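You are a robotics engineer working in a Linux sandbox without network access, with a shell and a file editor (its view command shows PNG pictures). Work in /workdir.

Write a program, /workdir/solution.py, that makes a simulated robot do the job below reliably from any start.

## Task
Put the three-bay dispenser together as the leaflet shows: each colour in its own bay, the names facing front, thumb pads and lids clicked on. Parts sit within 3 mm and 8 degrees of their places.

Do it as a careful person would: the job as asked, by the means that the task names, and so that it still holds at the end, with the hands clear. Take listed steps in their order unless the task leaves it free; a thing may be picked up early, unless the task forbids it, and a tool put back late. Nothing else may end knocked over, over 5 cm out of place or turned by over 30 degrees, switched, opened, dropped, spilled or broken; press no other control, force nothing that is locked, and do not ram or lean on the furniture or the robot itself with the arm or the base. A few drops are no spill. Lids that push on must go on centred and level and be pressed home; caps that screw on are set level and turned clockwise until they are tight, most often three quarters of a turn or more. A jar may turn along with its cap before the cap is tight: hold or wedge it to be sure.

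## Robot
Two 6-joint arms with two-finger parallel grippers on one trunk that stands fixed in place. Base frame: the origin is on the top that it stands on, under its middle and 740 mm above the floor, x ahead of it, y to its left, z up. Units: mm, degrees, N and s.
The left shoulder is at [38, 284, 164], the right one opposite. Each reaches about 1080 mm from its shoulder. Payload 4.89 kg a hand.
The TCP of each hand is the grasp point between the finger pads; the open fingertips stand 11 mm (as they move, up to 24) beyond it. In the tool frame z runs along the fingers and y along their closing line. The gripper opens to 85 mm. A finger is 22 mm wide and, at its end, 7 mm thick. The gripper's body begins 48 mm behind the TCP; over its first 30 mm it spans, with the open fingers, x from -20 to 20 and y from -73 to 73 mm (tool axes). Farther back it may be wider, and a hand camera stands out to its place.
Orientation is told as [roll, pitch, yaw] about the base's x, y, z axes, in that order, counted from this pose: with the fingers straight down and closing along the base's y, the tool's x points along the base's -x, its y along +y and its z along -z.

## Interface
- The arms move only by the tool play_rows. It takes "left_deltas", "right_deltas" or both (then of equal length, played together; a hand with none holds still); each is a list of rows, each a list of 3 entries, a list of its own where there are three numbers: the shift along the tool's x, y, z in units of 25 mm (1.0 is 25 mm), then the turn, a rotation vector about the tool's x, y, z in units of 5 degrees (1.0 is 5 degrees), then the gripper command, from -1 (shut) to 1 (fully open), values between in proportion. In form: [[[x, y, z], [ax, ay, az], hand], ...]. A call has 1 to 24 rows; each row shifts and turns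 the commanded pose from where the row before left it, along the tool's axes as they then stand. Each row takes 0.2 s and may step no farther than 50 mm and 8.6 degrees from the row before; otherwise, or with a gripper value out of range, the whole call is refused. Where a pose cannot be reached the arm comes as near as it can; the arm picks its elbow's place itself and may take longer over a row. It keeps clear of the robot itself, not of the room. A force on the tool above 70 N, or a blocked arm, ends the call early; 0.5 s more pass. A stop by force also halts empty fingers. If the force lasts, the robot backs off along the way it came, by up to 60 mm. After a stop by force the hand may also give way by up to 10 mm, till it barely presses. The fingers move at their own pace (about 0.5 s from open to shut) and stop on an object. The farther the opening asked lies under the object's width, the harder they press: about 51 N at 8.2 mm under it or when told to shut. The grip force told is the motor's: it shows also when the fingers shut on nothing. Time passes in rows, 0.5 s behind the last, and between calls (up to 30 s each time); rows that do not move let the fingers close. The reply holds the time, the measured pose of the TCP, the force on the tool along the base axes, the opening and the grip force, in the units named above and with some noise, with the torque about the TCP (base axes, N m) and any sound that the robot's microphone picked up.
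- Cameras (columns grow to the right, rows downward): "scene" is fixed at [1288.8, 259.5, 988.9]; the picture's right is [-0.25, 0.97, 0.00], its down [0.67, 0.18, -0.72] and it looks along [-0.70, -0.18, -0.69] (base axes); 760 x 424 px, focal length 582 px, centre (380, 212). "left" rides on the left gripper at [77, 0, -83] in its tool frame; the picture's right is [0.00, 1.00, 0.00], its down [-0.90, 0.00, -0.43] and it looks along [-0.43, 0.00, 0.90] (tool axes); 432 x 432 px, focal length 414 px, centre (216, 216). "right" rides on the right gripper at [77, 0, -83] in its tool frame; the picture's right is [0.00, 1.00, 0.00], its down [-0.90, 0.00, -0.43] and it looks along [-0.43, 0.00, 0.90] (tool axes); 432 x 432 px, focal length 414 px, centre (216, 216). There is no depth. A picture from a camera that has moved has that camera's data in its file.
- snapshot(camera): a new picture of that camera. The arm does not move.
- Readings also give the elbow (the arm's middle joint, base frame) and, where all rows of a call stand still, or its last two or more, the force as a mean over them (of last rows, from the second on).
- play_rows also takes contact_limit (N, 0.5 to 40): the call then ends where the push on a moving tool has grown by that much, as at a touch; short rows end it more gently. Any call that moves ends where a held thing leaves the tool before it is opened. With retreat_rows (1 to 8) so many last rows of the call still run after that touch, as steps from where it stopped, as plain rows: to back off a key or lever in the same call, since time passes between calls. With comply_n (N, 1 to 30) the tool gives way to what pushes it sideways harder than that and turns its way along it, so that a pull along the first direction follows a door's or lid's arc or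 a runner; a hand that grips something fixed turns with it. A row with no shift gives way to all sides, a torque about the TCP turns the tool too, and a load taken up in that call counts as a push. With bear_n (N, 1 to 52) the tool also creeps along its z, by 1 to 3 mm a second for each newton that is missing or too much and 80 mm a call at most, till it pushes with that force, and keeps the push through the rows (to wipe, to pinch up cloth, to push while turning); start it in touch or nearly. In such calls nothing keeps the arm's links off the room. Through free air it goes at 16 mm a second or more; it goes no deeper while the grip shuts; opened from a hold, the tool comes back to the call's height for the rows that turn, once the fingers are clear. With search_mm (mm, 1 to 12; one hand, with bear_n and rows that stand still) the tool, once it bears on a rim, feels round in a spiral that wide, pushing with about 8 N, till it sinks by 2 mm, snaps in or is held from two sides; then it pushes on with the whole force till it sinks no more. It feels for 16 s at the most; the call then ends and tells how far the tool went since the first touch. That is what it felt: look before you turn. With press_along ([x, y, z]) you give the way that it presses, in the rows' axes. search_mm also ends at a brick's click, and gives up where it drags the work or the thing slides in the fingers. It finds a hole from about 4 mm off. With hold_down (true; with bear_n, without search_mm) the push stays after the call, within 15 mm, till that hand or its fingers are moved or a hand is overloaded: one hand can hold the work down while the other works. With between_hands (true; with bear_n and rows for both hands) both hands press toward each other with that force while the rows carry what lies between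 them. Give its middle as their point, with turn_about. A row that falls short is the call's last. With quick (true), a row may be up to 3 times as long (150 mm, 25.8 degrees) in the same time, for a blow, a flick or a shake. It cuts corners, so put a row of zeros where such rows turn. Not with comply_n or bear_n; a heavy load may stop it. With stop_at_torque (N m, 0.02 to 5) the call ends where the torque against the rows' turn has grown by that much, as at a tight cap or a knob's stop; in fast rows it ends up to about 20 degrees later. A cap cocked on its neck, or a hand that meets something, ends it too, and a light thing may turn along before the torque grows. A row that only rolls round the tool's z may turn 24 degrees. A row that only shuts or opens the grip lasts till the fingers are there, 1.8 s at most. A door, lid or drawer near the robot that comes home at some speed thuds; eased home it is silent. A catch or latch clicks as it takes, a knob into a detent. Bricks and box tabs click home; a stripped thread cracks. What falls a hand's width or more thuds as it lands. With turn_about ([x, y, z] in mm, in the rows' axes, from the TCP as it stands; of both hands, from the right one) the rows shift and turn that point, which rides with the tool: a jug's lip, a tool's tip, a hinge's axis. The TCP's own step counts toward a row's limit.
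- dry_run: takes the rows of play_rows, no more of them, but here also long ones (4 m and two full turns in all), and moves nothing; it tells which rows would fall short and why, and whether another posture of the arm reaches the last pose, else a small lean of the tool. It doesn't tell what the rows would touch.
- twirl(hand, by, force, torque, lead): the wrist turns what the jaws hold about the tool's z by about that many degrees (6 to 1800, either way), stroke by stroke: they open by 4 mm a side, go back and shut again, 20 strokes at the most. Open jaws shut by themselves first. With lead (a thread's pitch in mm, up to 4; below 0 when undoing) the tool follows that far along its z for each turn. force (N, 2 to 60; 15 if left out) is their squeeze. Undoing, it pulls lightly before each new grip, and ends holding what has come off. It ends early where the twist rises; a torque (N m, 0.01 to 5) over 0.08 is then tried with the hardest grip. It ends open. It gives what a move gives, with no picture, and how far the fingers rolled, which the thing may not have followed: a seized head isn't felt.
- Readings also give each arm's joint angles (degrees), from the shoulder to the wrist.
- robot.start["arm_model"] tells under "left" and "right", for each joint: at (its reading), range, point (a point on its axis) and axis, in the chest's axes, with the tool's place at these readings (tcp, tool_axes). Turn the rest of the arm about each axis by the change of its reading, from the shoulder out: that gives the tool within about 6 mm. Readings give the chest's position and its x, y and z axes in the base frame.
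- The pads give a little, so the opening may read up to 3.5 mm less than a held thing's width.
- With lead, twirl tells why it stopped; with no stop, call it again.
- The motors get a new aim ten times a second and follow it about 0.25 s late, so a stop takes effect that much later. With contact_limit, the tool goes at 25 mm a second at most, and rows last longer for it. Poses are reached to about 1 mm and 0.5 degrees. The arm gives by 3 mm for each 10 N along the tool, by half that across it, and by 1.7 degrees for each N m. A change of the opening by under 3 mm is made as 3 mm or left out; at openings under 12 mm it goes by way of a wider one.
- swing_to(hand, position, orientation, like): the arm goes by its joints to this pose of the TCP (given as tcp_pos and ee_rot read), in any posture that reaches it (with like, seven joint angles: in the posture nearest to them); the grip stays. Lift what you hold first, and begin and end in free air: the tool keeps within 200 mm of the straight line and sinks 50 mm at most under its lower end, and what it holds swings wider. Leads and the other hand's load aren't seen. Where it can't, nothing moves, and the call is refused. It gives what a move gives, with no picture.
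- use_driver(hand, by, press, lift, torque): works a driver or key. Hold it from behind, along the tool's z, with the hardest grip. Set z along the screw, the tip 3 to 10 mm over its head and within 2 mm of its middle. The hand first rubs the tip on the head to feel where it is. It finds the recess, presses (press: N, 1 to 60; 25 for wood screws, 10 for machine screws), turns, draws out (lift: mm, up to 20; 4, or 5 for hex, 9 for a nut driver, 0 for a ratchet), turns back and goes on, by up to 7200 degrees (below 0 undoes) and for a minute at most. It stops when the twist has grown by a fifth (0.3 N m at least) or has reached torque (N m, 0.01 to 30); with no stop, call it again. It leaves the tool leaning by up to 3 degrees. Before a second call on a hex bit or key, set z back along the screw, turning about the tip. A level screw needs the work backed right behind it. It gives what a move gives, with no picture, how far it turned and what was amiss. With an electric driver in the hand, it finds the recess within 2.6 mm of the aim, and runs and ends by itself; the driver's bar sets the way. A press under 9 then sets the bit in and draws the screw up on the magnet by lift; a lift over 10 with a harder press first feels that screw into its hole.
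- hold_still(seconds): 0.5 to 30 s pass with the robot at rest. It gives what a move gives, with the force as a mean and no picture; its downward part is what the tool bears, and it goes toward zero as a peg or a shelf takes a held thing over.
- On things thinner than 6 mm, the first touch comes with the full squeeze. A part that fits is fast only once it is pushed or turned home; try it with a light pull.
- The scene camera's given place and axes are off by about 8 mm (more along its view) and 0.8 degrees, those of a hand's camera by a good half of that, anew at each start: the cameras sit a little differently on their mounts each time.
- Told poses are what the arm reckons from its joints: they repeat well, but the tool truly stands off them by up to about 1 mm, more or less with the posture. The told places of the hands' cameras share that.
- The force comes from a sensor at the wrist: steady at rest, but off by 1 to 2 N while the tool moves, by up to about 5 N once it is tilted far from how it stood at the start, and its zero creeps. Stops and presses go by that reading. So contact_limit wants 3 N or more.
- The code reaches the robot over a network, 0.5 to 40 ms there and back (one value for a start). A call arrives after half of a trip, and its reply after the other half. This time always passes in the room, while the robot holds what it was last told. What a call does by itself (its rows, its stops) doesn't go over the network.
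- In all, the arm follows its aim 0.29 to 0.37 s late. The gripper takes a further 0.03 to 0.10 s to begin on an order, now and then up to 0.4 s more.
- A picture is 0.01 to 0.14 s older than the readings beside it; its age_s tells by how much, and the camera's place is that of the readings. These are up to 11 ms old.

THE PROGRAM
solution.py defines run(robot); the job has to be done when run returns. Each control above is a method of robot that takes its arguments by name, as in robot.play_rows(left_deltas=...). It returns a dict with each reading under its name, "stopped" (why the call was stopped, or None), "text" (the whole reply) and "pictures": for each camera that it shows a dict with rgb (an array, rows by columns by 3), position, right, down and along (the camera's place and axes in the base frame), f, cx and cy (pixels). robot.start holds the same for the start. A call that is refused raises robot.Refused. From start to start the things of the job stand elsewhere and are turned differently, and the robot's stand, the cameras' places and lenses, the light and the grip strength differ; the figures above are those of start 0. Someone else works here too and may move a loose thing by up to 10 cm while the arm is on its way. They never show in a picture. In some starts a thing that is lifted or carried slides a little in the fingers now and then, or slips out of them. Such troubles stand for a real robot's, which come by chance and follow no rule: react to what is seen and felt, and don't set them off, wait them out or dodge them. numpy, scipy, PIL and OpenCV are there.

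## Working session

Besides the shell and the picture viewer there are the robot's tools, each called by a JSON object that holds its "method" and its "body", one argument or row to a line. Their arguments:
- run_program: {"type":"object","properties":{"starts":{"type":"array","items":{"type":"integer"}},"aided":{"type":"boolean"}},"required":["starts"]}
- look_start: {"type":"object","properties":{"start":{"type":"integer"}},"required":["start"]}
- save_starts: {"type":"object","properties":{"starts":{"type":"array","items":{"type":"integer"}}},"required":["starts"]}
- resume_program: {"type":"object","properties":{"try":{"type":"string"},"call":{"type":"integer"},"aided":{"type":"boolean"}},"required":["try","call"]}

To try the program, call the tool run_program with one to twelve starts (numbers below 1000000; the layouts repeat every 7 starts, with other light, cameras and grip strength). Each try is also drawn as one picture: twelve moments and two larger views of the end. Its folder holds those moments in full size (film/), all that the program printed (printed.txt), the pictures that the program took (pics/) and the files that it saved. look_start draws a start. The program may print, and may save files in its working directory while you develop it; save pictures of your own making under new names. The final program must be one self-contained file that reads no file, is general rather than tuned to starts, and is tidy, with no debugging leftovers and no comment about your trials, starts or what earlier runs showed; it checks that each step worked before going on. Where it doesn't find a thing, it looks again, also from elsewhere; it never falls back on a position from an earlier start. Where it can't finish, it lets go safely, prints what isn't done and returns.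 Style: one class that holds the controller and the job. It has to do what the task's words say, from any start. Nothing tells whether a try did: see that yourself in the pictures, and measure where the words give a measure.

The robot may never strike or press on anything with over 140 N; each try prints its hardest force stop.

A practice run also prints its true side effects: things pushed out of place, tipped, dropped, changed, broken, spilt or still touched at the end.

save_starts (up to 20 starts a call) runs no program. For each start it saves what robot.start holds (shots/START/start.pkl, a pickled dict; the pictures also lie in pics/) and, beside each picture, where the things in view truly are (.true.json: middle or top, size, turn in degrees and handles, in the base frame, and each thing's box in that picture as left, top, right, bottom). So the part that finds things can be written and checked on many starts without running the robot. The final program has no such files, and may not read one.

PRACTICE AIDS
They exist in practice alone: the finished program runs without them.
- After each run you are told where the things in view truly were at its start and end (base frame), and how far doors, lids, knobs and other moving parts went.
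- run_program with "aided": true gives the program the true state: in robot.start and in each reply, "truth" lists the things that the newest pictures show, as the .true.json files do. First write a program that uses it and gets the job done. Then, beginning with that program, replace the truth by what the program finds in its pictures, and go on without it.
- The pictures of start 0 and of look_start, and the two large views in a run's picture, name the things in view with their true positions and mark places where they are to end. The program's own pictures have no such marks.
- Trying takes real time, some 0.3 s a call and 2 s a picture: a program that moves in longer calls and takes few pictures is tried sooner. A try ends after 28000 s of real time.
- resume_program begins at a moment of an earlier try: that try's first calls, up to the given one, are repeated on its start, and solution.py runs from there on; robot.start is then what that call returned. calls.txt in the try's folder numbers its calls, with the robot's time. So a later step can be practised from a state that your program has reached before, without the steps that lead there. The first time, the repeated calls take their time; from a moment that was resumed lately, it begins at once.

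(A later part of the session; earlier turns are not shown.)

View /tmp/m.png

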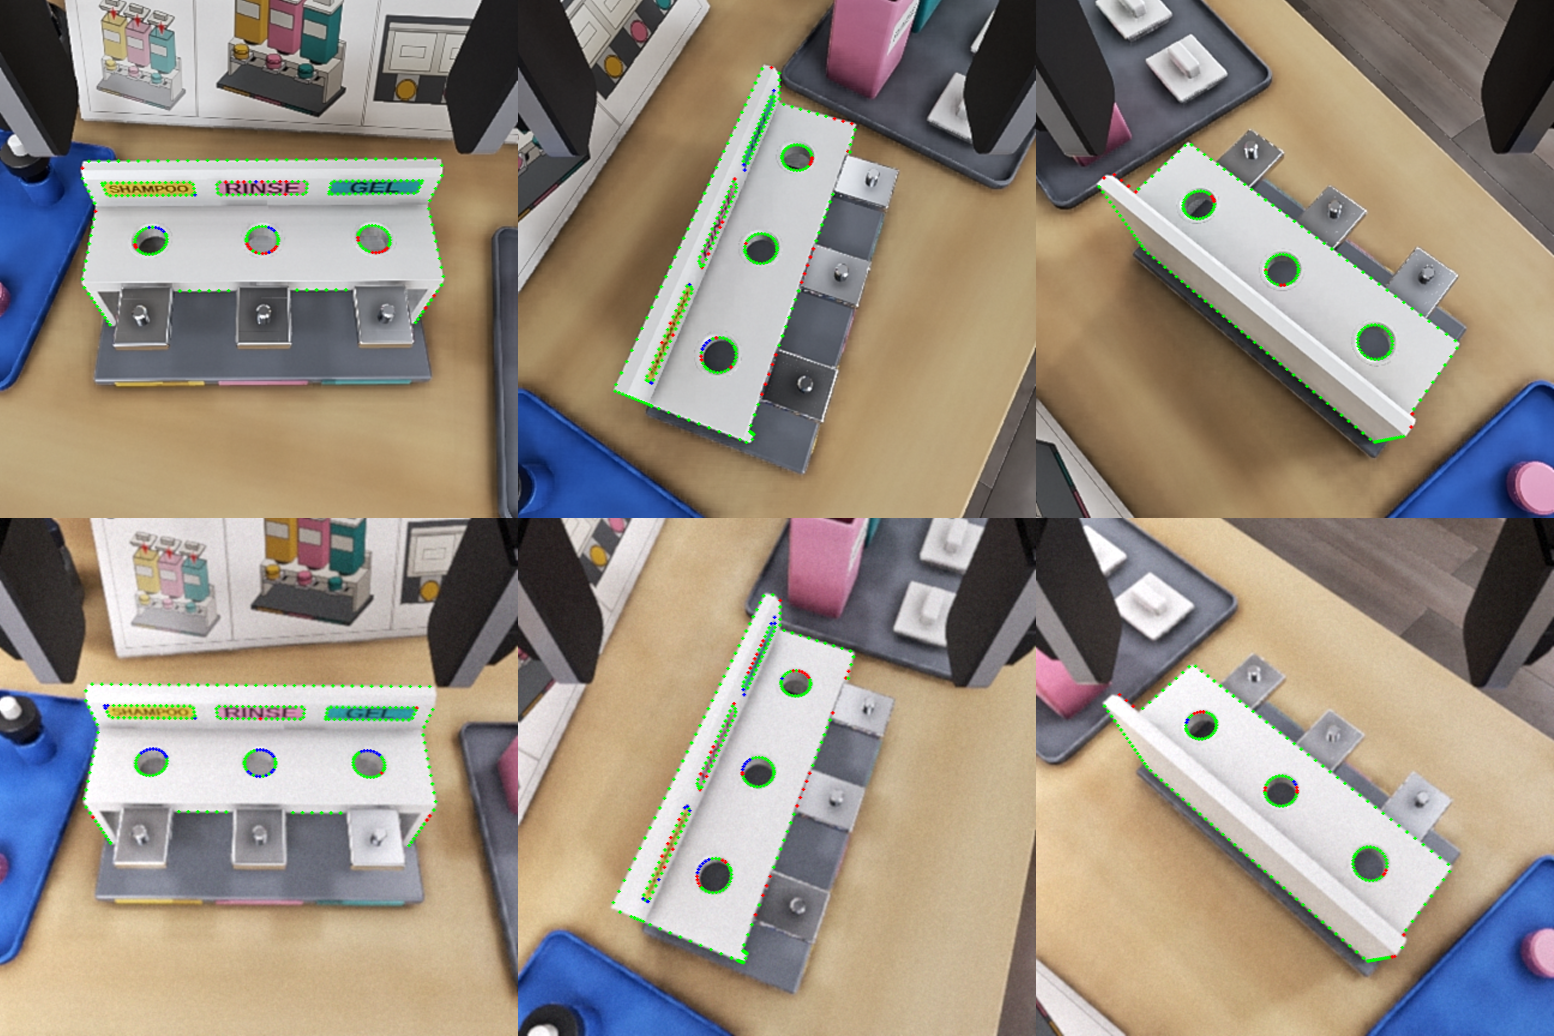

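```bash
cd /workdir && ls -la . src dev && cat src/a_geometry.py
```

```text
.:
total 44
drwxr-xr-x  8 agent agent  4096 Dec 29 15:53 .
drwxr-xr-x 22 root  root   4096 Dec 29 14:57 ..
drwxr-xr-x  2 agent agent  4096 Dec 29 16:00 dev
drwxr-xr-x  2 agent agent  4096 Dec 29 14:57 pics
drwxr-xr-x 34 agent agent  4096 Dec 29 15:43 runs
drwxr-xr-x 16 agent agent  4096 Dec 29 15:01 shots
-rw-r--r--  1 agent agent 10537 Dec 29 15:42 solution.py
drwxr-xr-x  2 agent agent  4096 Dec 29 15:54 src
drwxr-xr-x  3 agent agent  4096 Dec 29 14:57 start0

dev:
total 124
drwxr-xr-x 2 agent agent 4096 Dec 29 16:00 .
drwxr-xr-x 8 agent agent 4096 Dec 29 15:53 ..
-rw-r--r-- 1 agent agent 1382 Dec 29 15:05 a1.py
-rw-r--r-- 1 agent agent 1400 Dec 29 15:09 a2.py
-rw-r--r-- 1 agent agent 1913 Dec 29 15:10 a3.py
-rw-r--r-- 1 agent agent 3382 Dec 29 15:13 a4.py
-rw-r--r-- 1 agent agent  766 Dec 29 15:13 a5.py
-rw-r--r-- 1 agent agent 1704 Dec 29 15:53 c1.py
-rw-r--r-- 1 agent agent  939 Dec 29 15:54 c2.py
-rw-r--r-- 1 agent agent  952 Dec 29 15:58 c3.py
-rw-r--r-- 1 agent agent 1078 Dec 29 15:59 c4.py
-rw-r--r-- 1 agent agent 3645 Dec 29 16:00 c5.py
-rw-r--r-- 1 agent agent 2976 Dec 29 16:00 c6.py
-rw-r--r-- 1 agent agent 2144 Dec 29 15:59 data.py
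-rw-r--r-- 1 agent agent  879 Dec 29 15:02 e1.py
-rw-r--r-- 1 agent agent  613 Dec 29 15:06 e2.py
-rw-r--r-- 1 agent agent 2466 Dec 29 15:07 e3.py
-rw-r--r-- 1 agent agent 1633 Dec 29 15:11 e4.py
-rw-r--r-- 1 agent agent 2223 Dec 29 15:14 e5.py
-rw-r--r-- 1 agent agent 2149 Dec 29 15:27 e6.py
-rw-r--r-- 1 agent agent  929 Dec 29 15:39 e7.py
-rw-r--r-- 1 agent agent 4866 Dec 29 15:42 e8.py
-rw-r--r-- 1 agent agent 3890 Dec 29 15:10 edge.py
-rw-r--r-- 1 agent agent 1222 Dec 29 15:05 kin.py
-rw-r--r-- 1 agent agent 2351 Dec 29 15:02 lib.py
-rw-r--r-- 1 agent agent 2098 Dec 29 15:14 lib2.py
-rw-r--r-- 1 agent agent  544 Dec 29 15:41 m2.py
-rw-r--r-- 1 agent agent  561 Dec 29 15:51 m3.py
-rw-r--r-- 1 agent agent  523 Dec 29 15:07 mont.py
-rw-r--r-- 1 agent agent  243 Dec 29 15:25 pr.sh

src:
total 32
drwxr-xr-x 2 agent agent 4096 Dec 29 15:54 .
drwxr-xr-x 8 agent agent 4096 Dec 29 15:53 ..
-rw-r--r-- 1 agent agent 8192 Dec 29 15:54 a_geometry.py
-rw-r--r-- 1 agent agent 2044 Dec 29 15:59 b_pictures.py
-rw-r--r-- 1 agent agent 8621 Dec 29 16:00 d_seeing.py
"""Puts the three-bay dispenser together with the right arm and its hand camera.

Things are modelled as groups of convex solids. The same models serve to find
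things in pictures, to measure their poses and to keep the hand clear of them.
Poses are 4 x 4 matrices in the base frame; units are mm, degrees and N.
"""
from itertools import product
from types import SimpleNamespace as Record

import cv2
import numpy as np
from scipy.spatial.transform import Rotation

UP = np.array([0.0, 0.0, 1.0])
FINGERS_DOWN = np.diag([-1.0, 1.0, -1.0, 1.0])
COLOURS = ("yellow", "pink", "teal")


def shift(x=0.0, y=0.0, z=0.0):
    pose = np.eye(4)
    pose[:3, 3] = x, y, z
    return pose


def turn(x=0.0, y=0.0, z=0.0):
    """The pose turned by a rotation vector."""
    pose = np.eye(4)
    pose[:3, :3] = cv2.Rodrigues(np.radians([x, y, z], dtype=float))[0]
    return pose


def inverse(pose):
    return np.linalg.inv(pose)


def carry(pose, points):
    return np.asarray(points) @ pose[:3, :3].T + pose[:3, 3]


def twist(pose):
    """Shift and rotation vector of a pose, as six numbers."""
    return np.r_[pose[:3, 3], Rotation.from_matrix(pose[:3, :3]).as_rotvec(degrees=True)]


def unit(vectors):
    return vectors / (np.linalg.norm(vectors, axis=-1, keepdims=True) + 1e-12)


def lean(pose):
    """The angle between a pose's z axis and the vertical."""
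    return np.degrees(np.arccos(np.clip(pose[2, 2], -1, 1)))


def ramp(values, low, high):
    return np.clip((values - low) / (high - low), 0, 1)


def disc(radius):
    angles = np.radians(np.arange(0, 360, 12))
    return radius * np.c_[np.cos(angles), np.sin(angles)]


def oblong(width, depth, corner=0.0):
    signs = np.array([[1, 1], [-1, 1], [-1, -1], [1, -1]])
    if not corner:
        return signs * [width / 2, depth / 2]
    angles = np.radians(90 * np.arange(4)[:, None] + [10, 45, 80])
    arcs = corner * np.stack([np.cos(angles), np.sin(angles)], -1)
    return (arcs + (signs * [width / 2 - corner, depth / 2 - corner])[:, None]).reshape(-1, 2)


def solid(colour, outline, heights, scales=1.0, at=(0, 0), pitch=3.5):
    """A convex solid lofted from an outline: its face planes and points along its edges.

    A colour of None marks a solid whose edges are of no use in pictures.
    """
    count, levels = len(outline), len(heights)
    scales = np.broadcast_to(scales, levels)
    rings = np.array([np.c_[outline * s + at, np.full(count, z)] for z, s in zip(heights, scales)])
    ahead = np.roll(rings, -1, axis=1)
    sides = unit(np.cross(ahead[:-1] - rings[:-1], rings[1:] - rings[:-1])).reshape(-1, 3)
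    normals = np.vstack([sides, -UP, UP])
    offsets = (rings.reshape(-1, 3) @ normals.T).max(0)
    faces = np.arange(len(sides)).reshape(-1, count)
    stacked = np.vstack([np.full(count, len(sides)), faces, np.full(count, len(sides) + 1)])
    starts = np.vstack([*rings, *rings[:-1]])
    spans = np.vstack([*(ahead - rings), *(rings[1:] - rings[:-1])])
    pairs = np.c_[np.r_[stacked[:-1].ravel(), faces.ravel()],
                  np.r_[stacked[1:].ravel(), np.roll(faces, 1, axis=1).ravel()]]
    shares = np.maximum(1, np.linalg.norm(spans, axis=1) // pitch).astype(int)
    edge = np.repeat(np.arange(len(spans)), shares)
    along = np.concatenate([(np.arange(n) + 0.5) / n for n in shares])
    middle = rings.mean((0, 1))
    return Record(colour=colour, normals=normals, offsets=offsets, corners=rings.reshape(-1, 3), middle=middle,
                  radius=np.linalg.norm(rings - middle, axis=2).max(), pairs=pairs[edge],
                  points=starts[edge] + spans[edge] * along[:, None], tangents=unit(spans[edge]))


def block(colour, xs, ys, zs, pitch=3.5):
    return solid(colour, oblong(np.ptp(xs), np.ptp(ys)), zs, at=(np.mean(xs), np.mean(ys)), pitch=pitch)


def thing(kind, solids, pose=None, **more):
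    corners = np.vstack([s.corners for s in solids])
    return Record(kind=kind, solids=solids, pose=pose, corners=corners,
                  middle=(corners.min(0) + corners.max(0)) / 2, **more)


# The frame's x runs along the bays and its front is -y. Parts stand on their own z = 0.
BAYS = (-70.0, 0.0, 70.0)
HOLE_Y, STUD_Y = 12.8, -38.6


def frame_solids(colours=(None, None, None)):
    solids = [block(None, (-115, 115), (-57.5, 57.5), (0, 8), 10),
              block("white", (-108, 108), (38.7, 49.1), (8, 112), 6),
              block("white", (-108, 108), (-17.1, 38.7), (74, 80), 6),
              block("white", (-108, -102), (-17.1, 38.7), (8, 74), 6),
              block("white", (102, 108), (-17.1, 38.7), (8, 74), 6)]
    for x, colour in zip(BAYS, colours):
        solids += [solid("black", disc(10.2), (78.5, 80.1), at=(x, HOLE_Y)),
                   block(colour, (x - 28, x + 28), (38.6, 39), (91, 105)),
                   block(None, (x - 16, x + 16), (-55, -17.1), (68, 76), 10),
                   solid(None, oblong(8, 8), (76, 86), at=(x, STUD_Y))]
    return solids


def pump_solids():
    return [solid(None, disc(9.5), (0, 10, 42), (0.4, 1, 1)),
            solid("black", disc(17), (42, 54)),
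            solid("white", disc(6), (54, 64.5, 66), (1, 1, 0.8))]


def pad_solids(colour):
    return [solid(colour, disc(15), (0, 15, 17), (1, 1, 0.88))]


def chamber_solids(colour):
    return [solid(colour, oblong(58, 50, 3), (0, 100)),
            block("white", (-25, 25), (-25.1, -24), (46, 72))]


def lid_solids():
    return [solid("white", oblong(52, 44, 2), (0, 8)),
            solid("white", oblong(58, 50, 2), (8, 11)),
            solid("white", oblong(32, 14, 3), (11, 25))]


def finger_reach(opening):
    """How far the fingertips stand beyond the TCP."""
    return np.interp(opening, (0, 30, 50, 70, 85), (24.3, 23.8, 21.4, 16.5, 11))


def hand_solids(opening):
    """The gripper with its camera and wrist, in the tool frame."""
    tip, half = finger_reach(opening), opening / 2
    solids = [block("black", (-38, 38), (-45, 45), (-150, -70), 9),
              block("black", (38, 98), (-25, 25), (-118, -98), 9),
              block("black", (62, 98), (-25, 25), (-98, -84), 9),
              block("black", (-55, -38), (-20, 20), (-121, -83), 9),
              solid("black", oblong(90, 90, 40), (-260, -150), pitch=20)]
    for side in (-1, 1):
        solids += [block("black", (-11, 11), side * np.array([half, half + 8]), (tip - 38, tip)),
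                   block("black", (-14, 14), side * np.array([half + 7, half + 20]), (tip - 48, tip - 22), 5),
                   block("black", (-20, 20), side * np.array([0, half + 31]), (-75, tip - 48), 6)]
    return solids


def first_hits(eye, rays, things):
    """For each ray from the eye: the solid that it meets first (or None) and how far off."""
    met, depth = np.full(len(rays), None), np.full(len(rays), np.inf)
    for item in things:
        origin, local = carry(inverse(item.pose), eye), rays @ item.pose[:3, :3]
        for body in item.solids:
            toward = body.middle - origin
            near = np.flatnonzero((local @ toward) ** 2 > toward @ toward - body.radius ** 2)
            if not len(near):
                continue
            slope = local[near] @ body.normals.T + 1e-12
            crossing = (body.offsets - body.normals @ origin) / slope
            enter = np.where(slope < 0, crossing, -np.inf).max(1)
            leave = np.where(slope > 0, crossing, np.inf).min(1)
            hit = (enter < leave) & (enter > 0) & (enter < depth[near])
            met[near[hit]], depth[near[hit]] = body, enter[hit]
    return met, depth


def gap(points, things, enough=40.0):
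    """The least distance from the points to the things, or `enough` if there is more."""
    for item in things:
        local = carry(inverse(item.pose), points)
        local = local[((local > item.corners.min(0) - enough) & (local < item.corners.max(0) + enough)).all(1)]
        for body in item.solids if len(local) else ():
            enough = min(enough, (local @ body.normals.T - body.offsets).max(1).min())
    return enough


def same_place(item, one, other):
    apart = np.linalg.norm(carry(one, item.middle) - carry(other, item.middle))
    return apart < 15 and abs(one[2, 2] - other[2, 2]) < 0.3 and one[:3, 0] @ other[:3, 0] > 0.8
```

```bash
cd /workdir && cat src/b_pictures.py src/d_seeing.py && cat dev/data.py
```

```text
def white_balance(pictures):
    """Channel gains that make the whitest things in the pictures neutral."""
    pixels = np.vstack([np.reshape(picture["rgb"], (-1, 3)) for picture in pictures]).astype(np.float32)
    pixels = pixels[pixels.max(1) < 250]
    white = pixels[pixels.min(1) >= np.percentile(pixels.min(1), 97)].mean(0)
    return np.clip(white.mean() / white, 0.88, 1.12)


def colour_maps(image):
    """For each colour a picture that is high where that colour shows."""
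    hue, saturation, value = cv2.split(cv2.cvtColor(cv2.GaussianBlur(image, (0, 0), 0.8), cv2.COLOR_RGB2HSV))
    chroma = saturation * value

    def tint(middle, width, low, high):
        apart = np.abs((hue - middle + 180) % 360 - 180)
        return ramp(apart, width + 10, width) * ramp(saturation, low, high) * ramp(chroma, 0.01, 0.05)

    return {"yellow": tint(46, 22, 0.4, 0.8),
            "pink": tint(330, 32, 0.05, 0.22),
            "teal": tint(178, 22, 0.2, 0.45),
            "white": np.log(np.maximum(value - chroma, 0.25) / 0.25) * ramp(saturation, 0.5, 0.25),
            "black": np.log(0.7 / np.clip(value + chroma, 0.1, 0.7))}


def sample(image, pixels):
    """The picture's values at a two-dimensional array of pixel positions."""
    return cv2.remap(image, pixels.astype(np.float32), None, cv2.INTER_LINEAR, borderMode=cv2.BORDER_REPLICATE)


def camera_pose(picture):
    left, _, right = np.linalg.svd(np.c_[picture["right"], picture["down"], picture["along"]])
    pose = shift(*picture["position"])
    pose[:3, :3] = left @ right
    return pose


def make_view(picture, hand, gains):
    raw = np.asarray(picture["rgb"], np.float32) / 255
    image = np.minimum(raw * gains / gains.min(), 1).astype(np.float32)
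    lab = cv2.cvtColor(image, cv2.COLOR_RGB2Lab)
    return Record(told=camera_pose(picture), f=picture["f"], centre=np.array([picture["cx"], picture["cy"]]) - 0.5,
                  size=np.array(raw.shape[1::-1]), lab=cv2.GaussianBlur(lab, (0, 0), 0.7),
                  maps=colour_maps(image), hand=hand)

    # ---- Measuring things in pictures ----

    def camera(self, view):
        return view.told @ self.mount_error

    def project(self, view, points):
        local = carry(inverse(self.camera(view)), points)
        return local[..., :2] / np.maximum(local[..., 2:], 1) * view.f + view.centre

    def rays(self, view, pixels):
        return unit(np.c_[(pixels - view.centre) / view.f, np.ones(len(pixels))]) @ self.camera(view)[:3, :3].T

    def outline(self, view, item, others=()):
        """The points of a thing's edges at which its colour should end in this picture."""
        eye = self.camera(view)[:3, 3]
        local_eye = carry(inverse(item.pose), eye)
        rows, owners = [], []
        for body in item.solids:
            if body.colour:
                facing = body.normals @ local_eye > body.offsets
                rim = facing[body.pairs[:, 0]] != facing[body.pairs[:, 1]]
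                points = body.points[rim]
                rows.append([points, points + body.tangents[rim], np.broadcast_to(body.middle, points.shape)])
                owners += [body] * len(points)
        places = carry(item.pose, np.concatenate(rows, axis=1))
        pixels, ahead, middles = self.project(view, places)
        normals = unit(ahead - pixels) @ [[0, 1], [-1, 0]]
        normals *= np.sign((normals * (pixels - middles)).sum(1, keepdims=True))
        probes = self.rays(view, np.vstack([pixels - 1.5 * normals, pixels + 2 * normals]))
        met, depth = first_hits(eye, probes, [item, *others])
        ends = [inner is own and not (outer and outer.colour == own.colour)
                for own, inner, outer in zip(owners, *met.reshape(2, -1))]
        behind = depth[len(owners):] - np.linalg.norm(places[0] - eye, axis=1)
        keep = np.array(ends, bool) & (behind > -8) & (pixels > 3).all(1) & (pixels < view.size - 4).all(1)
        colours = np.array([body.colour for body in owners])
        return Record(points=places[0][keep], pixels=pixels[keep], normals=normals[keep], colours=colours[keep],
                      view=view)

    @staticmethod
    def contrast(outline, offsets, span):
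        """How clearly each outline point's colour ends at each of the pixel offsets (0 to 1)."""
        pixels = outline.pixels[:, None].astype(np.float32) + offsets
        across = (span * outline.normals[:, None]).astype(np.float32)
        drop = np.zeros(pixels.shape[:2], np.float32)
        for colour in set(outline.colours):
            own, image = outline.colours == colour, outline.view.maps[colour]
            drop[own] = sample(image, pixels[own] - across[own]) - sample(image, pixels[own] + across[own])
        return ramp(drop, 0.05, 0.3)

    def find_edges(self, outline, reach):
        """For each outline point, the offset of the picture's edge along its normal, and whether there is one."""
        steps = np.arange(-reach - 1.5, reach + 1.6, 0.5)
        offsets = outline.normals[:, None] * steps[:, None]
        sideways = (outline.normals @ [[0, 1], [-1, 0]])[:, None]
        profile = sum(sample(outline.view.lab, outline.pixels[:, None] + offsets + k * sideways) for k in (-1, 0, 1))
        slope = np.linalg.norm(profile[:, 2:] - profile[:, :-2], axis=2) / 3
        before, here, after = slope[:, :-2], slope[:, 1:-1], slope[:, 2:]
        steps = steps[2:-2]
        merit = ((here >= before) & (here > after) & (here > 1.5)) * np.sqrt(here) * np.exp(-(steps / reach) ** 2)
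        merit *= self.contrast(outline, offsets[:, 2:-2], 2.5) * (self.contrast(outline, offsets[:, 2:-2], 1) > 0)
        best = np.arange(len(merit)), merit.argmax(1)
        fraction = (before - after)[best] / np.minimum((before - 2 * here + after)[best], -1e-6) / 4
        return steps[best[1]] + np.clip(fraction, -0.5, 0.5), merit[best] > 0.3

    def fit(self, items, views, spread, others=(), axes=None, reaches=(9, 5, 3, 2, 2), mount=1e-6):
        """Move things as one body until their outlines lie on the pictures' edges.

        spread is how far they may be off, along and about the given axes (the base's by default).
        With mount = 1 the camera's place on the hand is corrected too. Returns the share of the
        outline that is borne out by edges, in the picture where it is least.
        """
        pivot = np.eye(4) if axes is None else axes.copy()
        pivot[:3, 3] = carry(items[0].pose, items[0].middle)
        stiffness = np.r_[spread, mount * np.array([5, 5, 5, 0.5, 0.5, 0.5]), 0.3] ** -2.0
        total, shares = np.zeros(13), []
        for reach in reaches:
            slopes, errors, shares = [], [], []
            for view in views:
                camera, borne = self.camera(view), []
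                for item in items:
                    around = [view.hand, *(other for other in (*items, *others) if other is not item)]
                    outline = self.outline(view, item, around)
                    if not len(outline.points):
                        continue
                    offsets, found = self.find_edges(outline, reach)
                    local = carry(inverse(camera), outline.points)
                    inward = (outline.normals * local[:, :2]).sum(1) / local[:, 2]
                    by_camera = np.c_[outline.normals, -inward] * view.f / local[:, 2:]
                    by_pivot = by_camera @ camera[:3, :3].T @ pivot[:3, :3]
                    levers = carry(inverse(pivot), outline.points)
                    slopes.append(np.c_[by_pivot, np.radians(np.cross(levers, by_pivot)), -by_camera,
                                        -np.radians(np.cross(local, by_camera)), np.ones(len(local))][found])
                    errors.append(offsets[found] - total[12])
                    borne += list(found & (np.abs(offsets) < 1.5))
                if len(borne) >= 12:
                    shares.append(np.mean(borne))
            if not shares:
                return 0.0
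            slopes, errors, step = np.vstack(slopes), np.concatenate(errors), np.zeros(13)
            for scale in (reach, reach / 2, reach / 4, reach / 4):
                weighted = slopes.T / (1 + ((errors - slopes @ step) / scale) ** 2)
                step = np.linalg.solve(weighted @ slopes + np.diag(stiffness), weighted @ errors - stiffness * total)
            total += step
            motion = pivot @ shift(*step[:3]) @ turn(*step[3:6]) @ inverse(pivot)
            pivot[:3, 3] = carry(motion, pivot[:3, 3])
            for item in items:
                item.pose = motion @ item.pose
            self.mount_error = self.mount_error @ shift(*step[6:9]) @ turn(*step[9:12])
        return min(shares)

    def guesses(self, view, item, rests, count=4):
        """The likeliest poses of a thing in a picture, from the poses in which it can rest at the origin."""
        probe = Record(**vars(item))
        eye = self.camera(view)[:3, 3]
        height = carry(rests[0], item.middle)[2]
        colour = next(body.colour for body in item.solids if body.colour)
        rows, columns = np.nonzero(cv2.erode(view.maps[colour], np.ones((3, 3)))[::2, ::2] > 0.4)
        rays = self.rays(view, 2.0 * np.c_[columns, rows])
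        rays = rays[rays[:, 2] < -0.4]
        cells, sizes = np.unique(np.round((eye + rays * (height - eye[2]) / rays[:, 2:])[:, :2] / 60), axis=0,
                                 return_counts=True)
        moves = np.array(list(product(np.arange(-33, 34, 3), repeat=2)))
        found = []
        for cell in 60 * cells[sizes > 5]:
            pixels = self.project(view, np.r_[cell, height] + [[0, 0, 0], [1, 0, 0], [0, 1, 0]])
            per_mm = pixels[1:] - pixels[0]
            for rest in rests:
                probe.pose = shift(*cell) @ rest
                outline = self.outline(view, probe)
                if len(outline.points) >= 20:
                    span = max(2.5, 2.5 * np.linalg.norm(per_mm, axis=1).max())
                    contrast = self.contrast(outline, (moves @ per_mm).astype(np.float32), span)
                    groups = [contrast[outline.colours == c] for c in set(outline.colours)]
                    scores = np.exp(np.average([np.log((g.sum(0) + 1) / (len(g) + 4)) for g in groups], axis=0,
                                               weights=[np.sqrt(len(g)) for g in groups]))
                    found.append((scores.max(), shift(*moves[scores.argmax()]) @ probe.pose))
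        chosen = []
        for score, pose in sorted(found, key=lambda entry: -entry[0]):
            if score > 0.35 and len(chosen) < count and not any(same_place(item, pose, p) for _, p in chosen):
                chosen.append((score, pose))
        return chosen
import sys,pickle,glob,numpy as np,cv2
exec(open('/workdir/src/a_geometry.py').read())
COL={'shampoo':'yellow','rinse':'pink','gel':'teal'}
def true_thing(t):
    n=t['name']
    if n=='dispenser frame': s=frame_solids(COLOURS);k='frame'
    elif n=='dispenser pump': s=pump_solids();k='pump'
    elif 'thumb' in n: s=pad_solids(n.split()[0]);k='pad'
    elif n=='chamber lid': s=lid_solids();k='lid'
    elif n.endswith('chamber'): s=chamber_solids(COL[n.split()[0]]);k='chamber'
    else: return None
    th=thing(k,s,name=n,tilt=t['tilt']); z=t['centre'][2]-th.middle[2]
    if abs(z-4)<.7: z=4
    th.pose=shift(*t['centre'][:2],z)@turn(z=t['yaw']); return th
def survey(s): return pickle.load(open(f'/workdir/runs/009_start{s}/data.pkl','rb'))
exec(open('/workdir/src/b_pictures.py').read())
exec("class See:\n    mount_error=np.eye(4)\n"+open('/workdir/src/d_seeing.py').read())
def tool(pos,rot):
    P=shift(*pos);P[:3,:3]=Rotation.from_euler('xyz',rot,degrees=True).as_matrix();return P@FINGERS_DOWN
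def mkview(p,pos,rot,w=85,g=np.ones(3)):
    v=make_view(p,thing('hand',hand_solids(w),tool(pos,rot)),g); v.rgb=np.asarray(p['rgb']); return v
def yaw(P): return np.degrees(np.arctan2(P[1,0],P[0,0]))
def draw(S,view,items,others=(),s=1.5):
    im=cv2.resize(view.rgb,None,fx=s,fy=s,interpolation=cv2.INTER_CUBIC)
    for it in items:
        o=S.outline(view,it,[view.hand]+[x for x in (*items,*others) if x is not it])
        if not len(o.points): continue
        off,ok=S.find_edges(o,2)
        for p,d,k in zip(o.pixels,off,ok):
            cv2.circle(im,tuple(np.round(((p+.5)*s-.5)*16).astype(int)),18,((0,255,0) if abs(d)<.7 else (255,0,0)) if k else (0,0,255),-1,cv2.LINE_AA,4)
    return im[::-1,::-1]
def sheet(ims,cols,f='/tmp/m.png'):
    ims=list(ims)
    while len(ims)%cols: ims.append(ims[0]*0)
    cv2.imwrite(f,np.vstack([np.hstack(ims[i:i+cols]) for i in range(0,len(ims),cols)])[...,::-1])
np.set_printoptions(suppress=True,linewidth=200,precision=2)

def setup(s):
    T,out=survey(s); S=See(); g=white_balance([o[1] for o in out[:3]]); S.g=g
    return T,S,{tag:mkview(p,pos,rot,85,g) for tag,p,pos,rot in out}
```

View /workdir/start0/pics/000_scene.png

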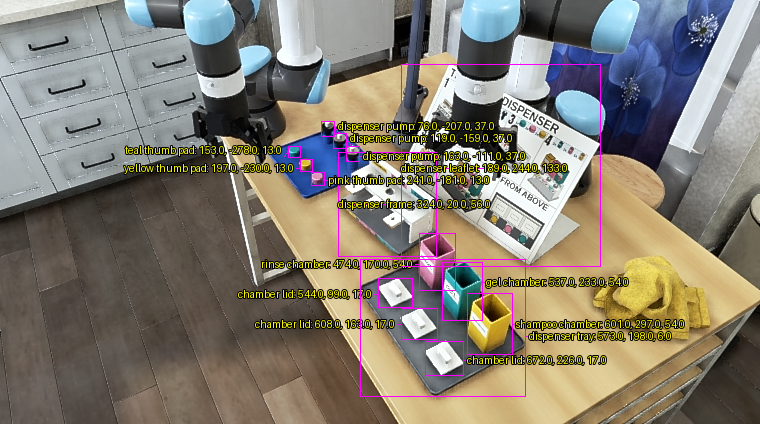

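```bash
cd /workdir && cat dev/lib.py dev/kin.py dev/lib2.py dev/e8.py
```

```text
import numpy as np, pickle, time
from scipy.spatial.transform import Rotation as Rot
from PIL import Image
R0=np.diag([-1.,1,-1])
def rpy(r,p,y): return Rot.from_euler('xyz',[r,p,y],degrees=True).as_matrix()@R0
def to_rpy(R): return Rot.from_matrix(R@R0).as_euler('xyz',degrees=True)
CAM_P=np.array([77.,0,-83]); CAM_R=np.array([[0,1,0],[-0.9034,0,-0.4288],[-0.4288,0,0.9034]]).T
class Bot:
    def __init__(s,robot):
        s.r=robot; s.last=robot.start; s.grip={'left':1.,'right':1.}; s.n=0; s.log=[]
    def pose(s,h):
        return np.array(s.last[h+'_tcp_pos'],float), rpy(*s.last[h+'_ee_rot'])
    def rows(s,p,R,p1,R1,g,step=40,astep=8):
        rv=Rot.from_matrix(R.T@R1).as_rotvec(degrees=True)
        n=max(1,int(np.ceil(max(np.linalg.norm(p1-p)/step,np.linalg.norm(rv)/astep))))
        out=[]
        for i in range(n):
            Ri=R@Rot.from_rotvec(rv*i/n,degrees=True).as_matrix()
            out.append([list(Ri.T@(p1-p)/n/25),list(rv/n/5),g])
        return out
    def move(s,h,p1,R1=None,g=None,step=40,astep=8,**kw):
        p,R=s.pose(h)
        if R1 is None: R1=R
        if g is not None: s.grip[h]=g
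        rows=s.rows(p,R,np.array(p1,float),R1,s.grip[h],step,astep)
        for i in range(0,len(rows),24):
            s.last=s.r.play_rows(**{h+'_deltas':rows[i:i+24]},**kw)
            if s.last['stopped']: print('STOP',s.last['stopped']); break
        p,R=s.pose(h)
        print(h,'t',s.last['t'],'at',p,s.last[h+'_ee_rot'],'err',(p-p1).round(1),round(np.degrees(Rot.from_matrix(R.T@R1).magnitude()),2),'F',s.last[h+'_ft_force'],'w',s.last[h+'_gripper_width'],'J',s.last[h+'_joint angles'], list(s.last.get('pictures',{})))
        return s.last
    def snap(s,c,name=None):
        r=s.r.snapshot(camera=c)
        pic=r['pictures'][c]
        if name:
            Image.fromarray(np.asarray(pic['rgb'])).save(name+'.png')
            pickle.dump({k:v for k,v in r.items()},open(name+'.pkl','wb'))
        return r
    def look(s,h,target,az,el,dist):
        """camera looks at target, heading az, elevation el below the horizon"""
        a,e=np.radians([az,el])
        along=np.array([np.cos(a)*np.cos(e),np.sin(a)*np.cos(e),-np.sin(e)])
        right=np.array([-np.sin(a),np.cos(a),0]); down=np.cross(along,right)
        R=np.c_[right,down,along]@CAM_R.T
        return np.array(target)-along*dist-R@CAM_P,R
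import numpy as np
from scipy.spatial.transform import Rotation as Rot
class Arm:
    def __init__(s,start,h):
        m=start['arm_model'][h]
        s.idx=[0,1,3,4,5,6]
        s.q0=np.array(m['at'])[s.idx]; s.P=np.array(m['point'])[s.idx]+[0,0,164]; s.A=np.array(m['axis'])[s.idx]
        s.A/=np.linalg.norm(s.A,axis=1)[:,None]
        s.tcp=np.array(m['tcp'])+[0,0,164]; s.R=np.array(m['tool_axes']).T; s.rng=np.array(m['range'])[s.idx]
    def fk(s,q):
        R=np.eye(3);t=np.zeros(3);P=[];A=[]
        for i in range(6):
            P.append(R@s.P[i]+t);A.append(R@s.A[i])
            r=Rot.from_rotvec(s.A[i]*np.radians(q[i]-s.q0[i])).as_matrix()
            t=t+R@(s.P[i]-r@s.P[i]);R=R@r
        return R@s.tcp+t,R@s.R,np.array(P),np.array(A)
    def ik(s,p,R,q=None):
        q=s.q0.copy() if q is None else np.array(q,float)
        for it in range(100):
            pp,RR,P,A=s.fk(q)
            e=np.r_[p-pp,200*Rot.from_matrix(R@RR.T).as_rotvec()]
            if np.linalg.norm(e)<.1: return q
            J=np.r_[np.cross(A,pp-P).T,200*A.T]
            d=np.degrees(np.linalg.solve(J.T@J+100*np.eye(6),J.T@e))
            q=np.clip(q+d*min(1,15/np.abs(d).max()),s.rng[:,0],s.rng[:,1])
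        return None
class B2(Bot):
    def __init__(s,robot):
        super().__init__(robot); s.cmd={h:s.pose(h) for h in ('left','right')}
    def show(s,tag):
        r=s.last
        extra={k:v for k,v in r.items() if not k.startswith(('left','right','chest')) and k not in ('text','truth','pictures','t','stopped')}
        print(f"{tag:14s} t={r['t']} p={r['right_tcp_pos']} rot={r['right_ee_rot']} cmd={s.cmd['right'][0].round(1).tolist()} F={r['right_ft_force']} T={r['right_ft_torque']} w={r['right_gripper_width']} g={r['right_gripper_force']} stop={r['stopped']} {extra}")
    def go(s,p1,R1=None,w=None,h='right',step=40,tag=None,**kw):
        p,R=s.cmd[h]; p1=np.array(p1,float)
        if R1 is None: R1=R
        if w is not None: s.grip[h]=w/42.5-1
        rows=s.rows(p,R,p1,R1,s.grip[h],step)
        for i in range(0,len(rows),24):
            s.last=s.r.play_rows(**{h+'_deltas':rows[i:i+24]},**kw)
            if s.last['stopped']: break
        s.cmd[h]=(p1,R1)
        if tag or s.last['stopped']: s.show(tag or '')
        if s.last['stopped'] or 'bear_n' in kw: s.cmd[h]=s.pose(h)
    def hand(s,w,tag=None):
        s.grip['right']=w/42.5-1
        s.last=s.r.play_rows(right_deltas=[[[0,0,0],[0,0,0],s.grip['right']]])
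        if tag: s.show(tag)
    def bear(s,f,n=5,tag='bear',**kw):
        s.last=s.r.play_rows(right_deltas=[[[0,0,0],[0,0,0],s.grip['right']]]*n,bear_n=f,press_along=list(s.cmd['right'][1].T@[0,0,-1]),**kw)
        s.show(f'{tag}{f}')
    def sync(s): s.cmd['right']=s.pose('right')
    def park(s):
        L=Arm(s.r.start,'left')
        q=L.q0.copy(); q[1]=-18; q[2]=48; q[3]=q[1]+q[2]
        p,R,_,_=L.fk(q); p0,_=s.pose('left')
        s.go([p0[0],p0[1],480],h='left'); s.go(p,R,h='left')
    def truth(s,name=None):
        r=s.snap('scene',name); T={}
        for t in r['truth']: T.setdefault(t['name'],[]).append(t)
        for k in T: T[k].sort(key=lambda t:t['centre'][0])
        return T
def loc(f,x,y,z):
    a=np.radians(f['yaw']); return np.array([f['centre'][0]+x*np.cos(a)-y*np.sin(a),f['centre'][1]+x*np.sin(a)+y*np.cos(a),z])
UP=np.array([0,0,1.])
import sys
UP=np.array([0,0,1.])
def run(robot):
    out=sys.stdout; sys.stdout=open('log.txt','w',buffering=1)
    try: work(robot,out)
    finally: sys.stdout=out
def work(robot,out):
    b=B2(robot); b.park(); T=b.truth(); f=T['dispenser frame'][0]; data=[]
    def note(*a): print(*a,file=out); print('NOTE',*a)
    def see(tag,cam='right'):
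        r=b.snap(cam); data.append((tag,r['pictures'][cam],b.last['right_tcp_pos'],b.last['right_ee_rot'],b.last['right_gripper_width'],r['truth']))
        pickle.dump(data,open('data.pkl','wb')); return r['truth']
    def near(L,t,p):
        c=[u for u in L if u['name']==t['name']]
        return min(c,key=lambda u:np.linalg.norm(np.array(u['centre'])-p)) if c else None
    def job(name,t,ztip,w,yaw,tilt,dst,zdst,yaw2,travel,lead,press):
        nonlocal f
        print('=====',name)
        R=rpy(0,tilt,yaw); ext=23.8 if w<40 else 21.4
        back=-R[:,2]*ext
        for k in range(3):
            p=np.array(t['centre'][:2]+[ztip])+back
            b.go([*b.cmd['right'][0][:2],travel]); b.go([*p[:2],travel],R,w=w+16); b.go(p+UP*60)
            u=near(see(name+'_pre'),t,t['centre'])
            if u is None or np.linalg.norm(np.array(u['centre'])-t['centre'])>20: u=near(see(name+'_scene','scene'),t,t['centre'])
            if u is None: note(name,'lost'); return
            if np.linalg.norm(np.array(u['centre'])-t['centre'])<3: break
            note(name,'moved',b.last['t'],t['centre'],t['yaw'],u['centre'],u['yaw'],u['tilt']); 
            if 'chamber' in t['name']: R=rpy(0,tilt,u['yaw']); back=-R[:,2]*ext
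            t=u
        b.go(p,step=10,tag='at part')
        b.hand(0,'shut')
        def rel(tag):
            pp,RR=b.pose('right'); u=near(see(name+'_'+tag),t,pp)
            if u is None: print(tag,'unseen'); return np.full(3,99.),None
            d=RR.T@(np.array(u['centre'])-pp); print(tag,d.round(1),u['yaw'],u['tilt']); return d,u
        pp,RR=b.pose('right'); d0=RR.T@(np.array(t['centre'])-pp); print('grasp',d0.round(1))
        if abs(b.last['right_gripper_width']-w)>3: note(name,'width',b.last['right_gripper_width'])
        b.go([*p[:2],travel],tag='lift')
        R=rpy(0,tilt,yaw2); q=loc(f,dst[0],dst[1],zdst)-R[:,2]*ext
        if not b.last['stopped']: b.go([*q[:2],travel],R,tag='carry')
        if not b.last['stopped']: b.go(q+UP*(lead+4),tag='above')
        st=b.last['stopped']; d,u=rel('above')
        if st or b.last['right_gripper_width']<w-4:
            note(name,'STOP',b.last['t'],b.last['right_tcp_pos'],str(st)[:120],b.last.get('heard')); b.hand(85); b.last=robot.hold_still(seconds=2)
            note([(v['centre'],v['yaw'],v['tilt']) for v in see(name+'_scene','scene') if v['name']==t['name']]); b.go(b.cmd['right'][0]+UP*60); see(name+'_fallen'); return
        if np.linalg.norm((d-d0)[[0,2]])>1.8 or u['tilt']>2: note(name,'slid',(d-d0).round(1),u['tilt'])
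        g=[v for v in data[-1][-1] if v['name']=='dispenser frame']
        if g and np.linalg.norm(np.array(g[0]['centre'])-f['centre'])>2: note('frame moved',f['centre'],g[0]['centre']); f=g[0]
        e=loc(f,*dst,0)-u['centre']; e[2]=0; q=q+e
        b.go(q+UP*(lead+2)); b.go(q-UP*3,step=4,contact_limit=5,tag='touch')
        z=b.cmd['right'][0][2]; ok=not press
        for k in range(20):
            if not press and b.last['right_tcp_pos'][2]<q[2]+1.5: break
            z-=3; b.go([*q[:2],z],tag='press')
            if 'heard' in b.last: ok=True; break
            if b.last['right_ft_force'][2]>(50 if press else 15): break
        if not ok: note(name,'no snap')
        b.go([*q[:2],b.last['right_tcp_pos'][2]],tag='relax')
        b.hand(w+12,'open'); b.go(b.cmd['right'][0]+UP*60,tag='up'); print(near(see(name+'_done'),t,q))
    fy=f['yaw']; base=np.array([60,-420])
    def polar(t): d=np.array(t['centre'][:2])-base; return np.hypot(*d),np.degrees(np.arctan2(d[1],d[0]))
    for i,t in enumerate(T['dispenser pump'][::-1]):
        r,a=polar(t); tilt=0 if r>230 else 10; e=11*np.sin(np.radians(tilt))
        job(f'pump{i}',t,48.5+e,34,t['yaw']+20 if tilt==0 else a,tilt,(70-70*i,12.8),82.5+e,fy-90,200,42,0)
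    for i,(n,x) in enumerate([('pink',0),('yellow',-70),('teal',70)]):
        t=T[n+' thumb pad'][0];r,a=polar(t);tilt=0 if r>270 else 10 if r>210 else 20 if r>160 else 30;e=11*np.sin(np.radians(tilt))
        job(n,t,8+e,30,a,tilt,(x,-38.7),80.5+e,fy-90,150,12,1)
    for n,x,tilt in [('rinse',0,0),('gel',70,-15),('shampoo',-70,-25)]:
        t=T[n+' chamber'][0]
        job(n,t,78,50,t['yaw'],tilt,(x,12.8),78+88,fy,310,12,0)
    for i,(x,tilt) in enumerate([(70,-10),(0,-20),(-70,-30)]):
        t=T['chamber lid'][i];e=11*np.sin(np.radians(-tilt))
        job(f'lid{i}',t,17.5+e,14,t['yaw'],tilt,(x,12.8),17.5+181+e,fy,270,8,1)
    b.go([420,-100,330],rpy(0,0,fy+90),w=85)
    p,R=b.look('right',loc(f,0,0,130),fy+90,40,330); b.go(p,R); see('end')
```

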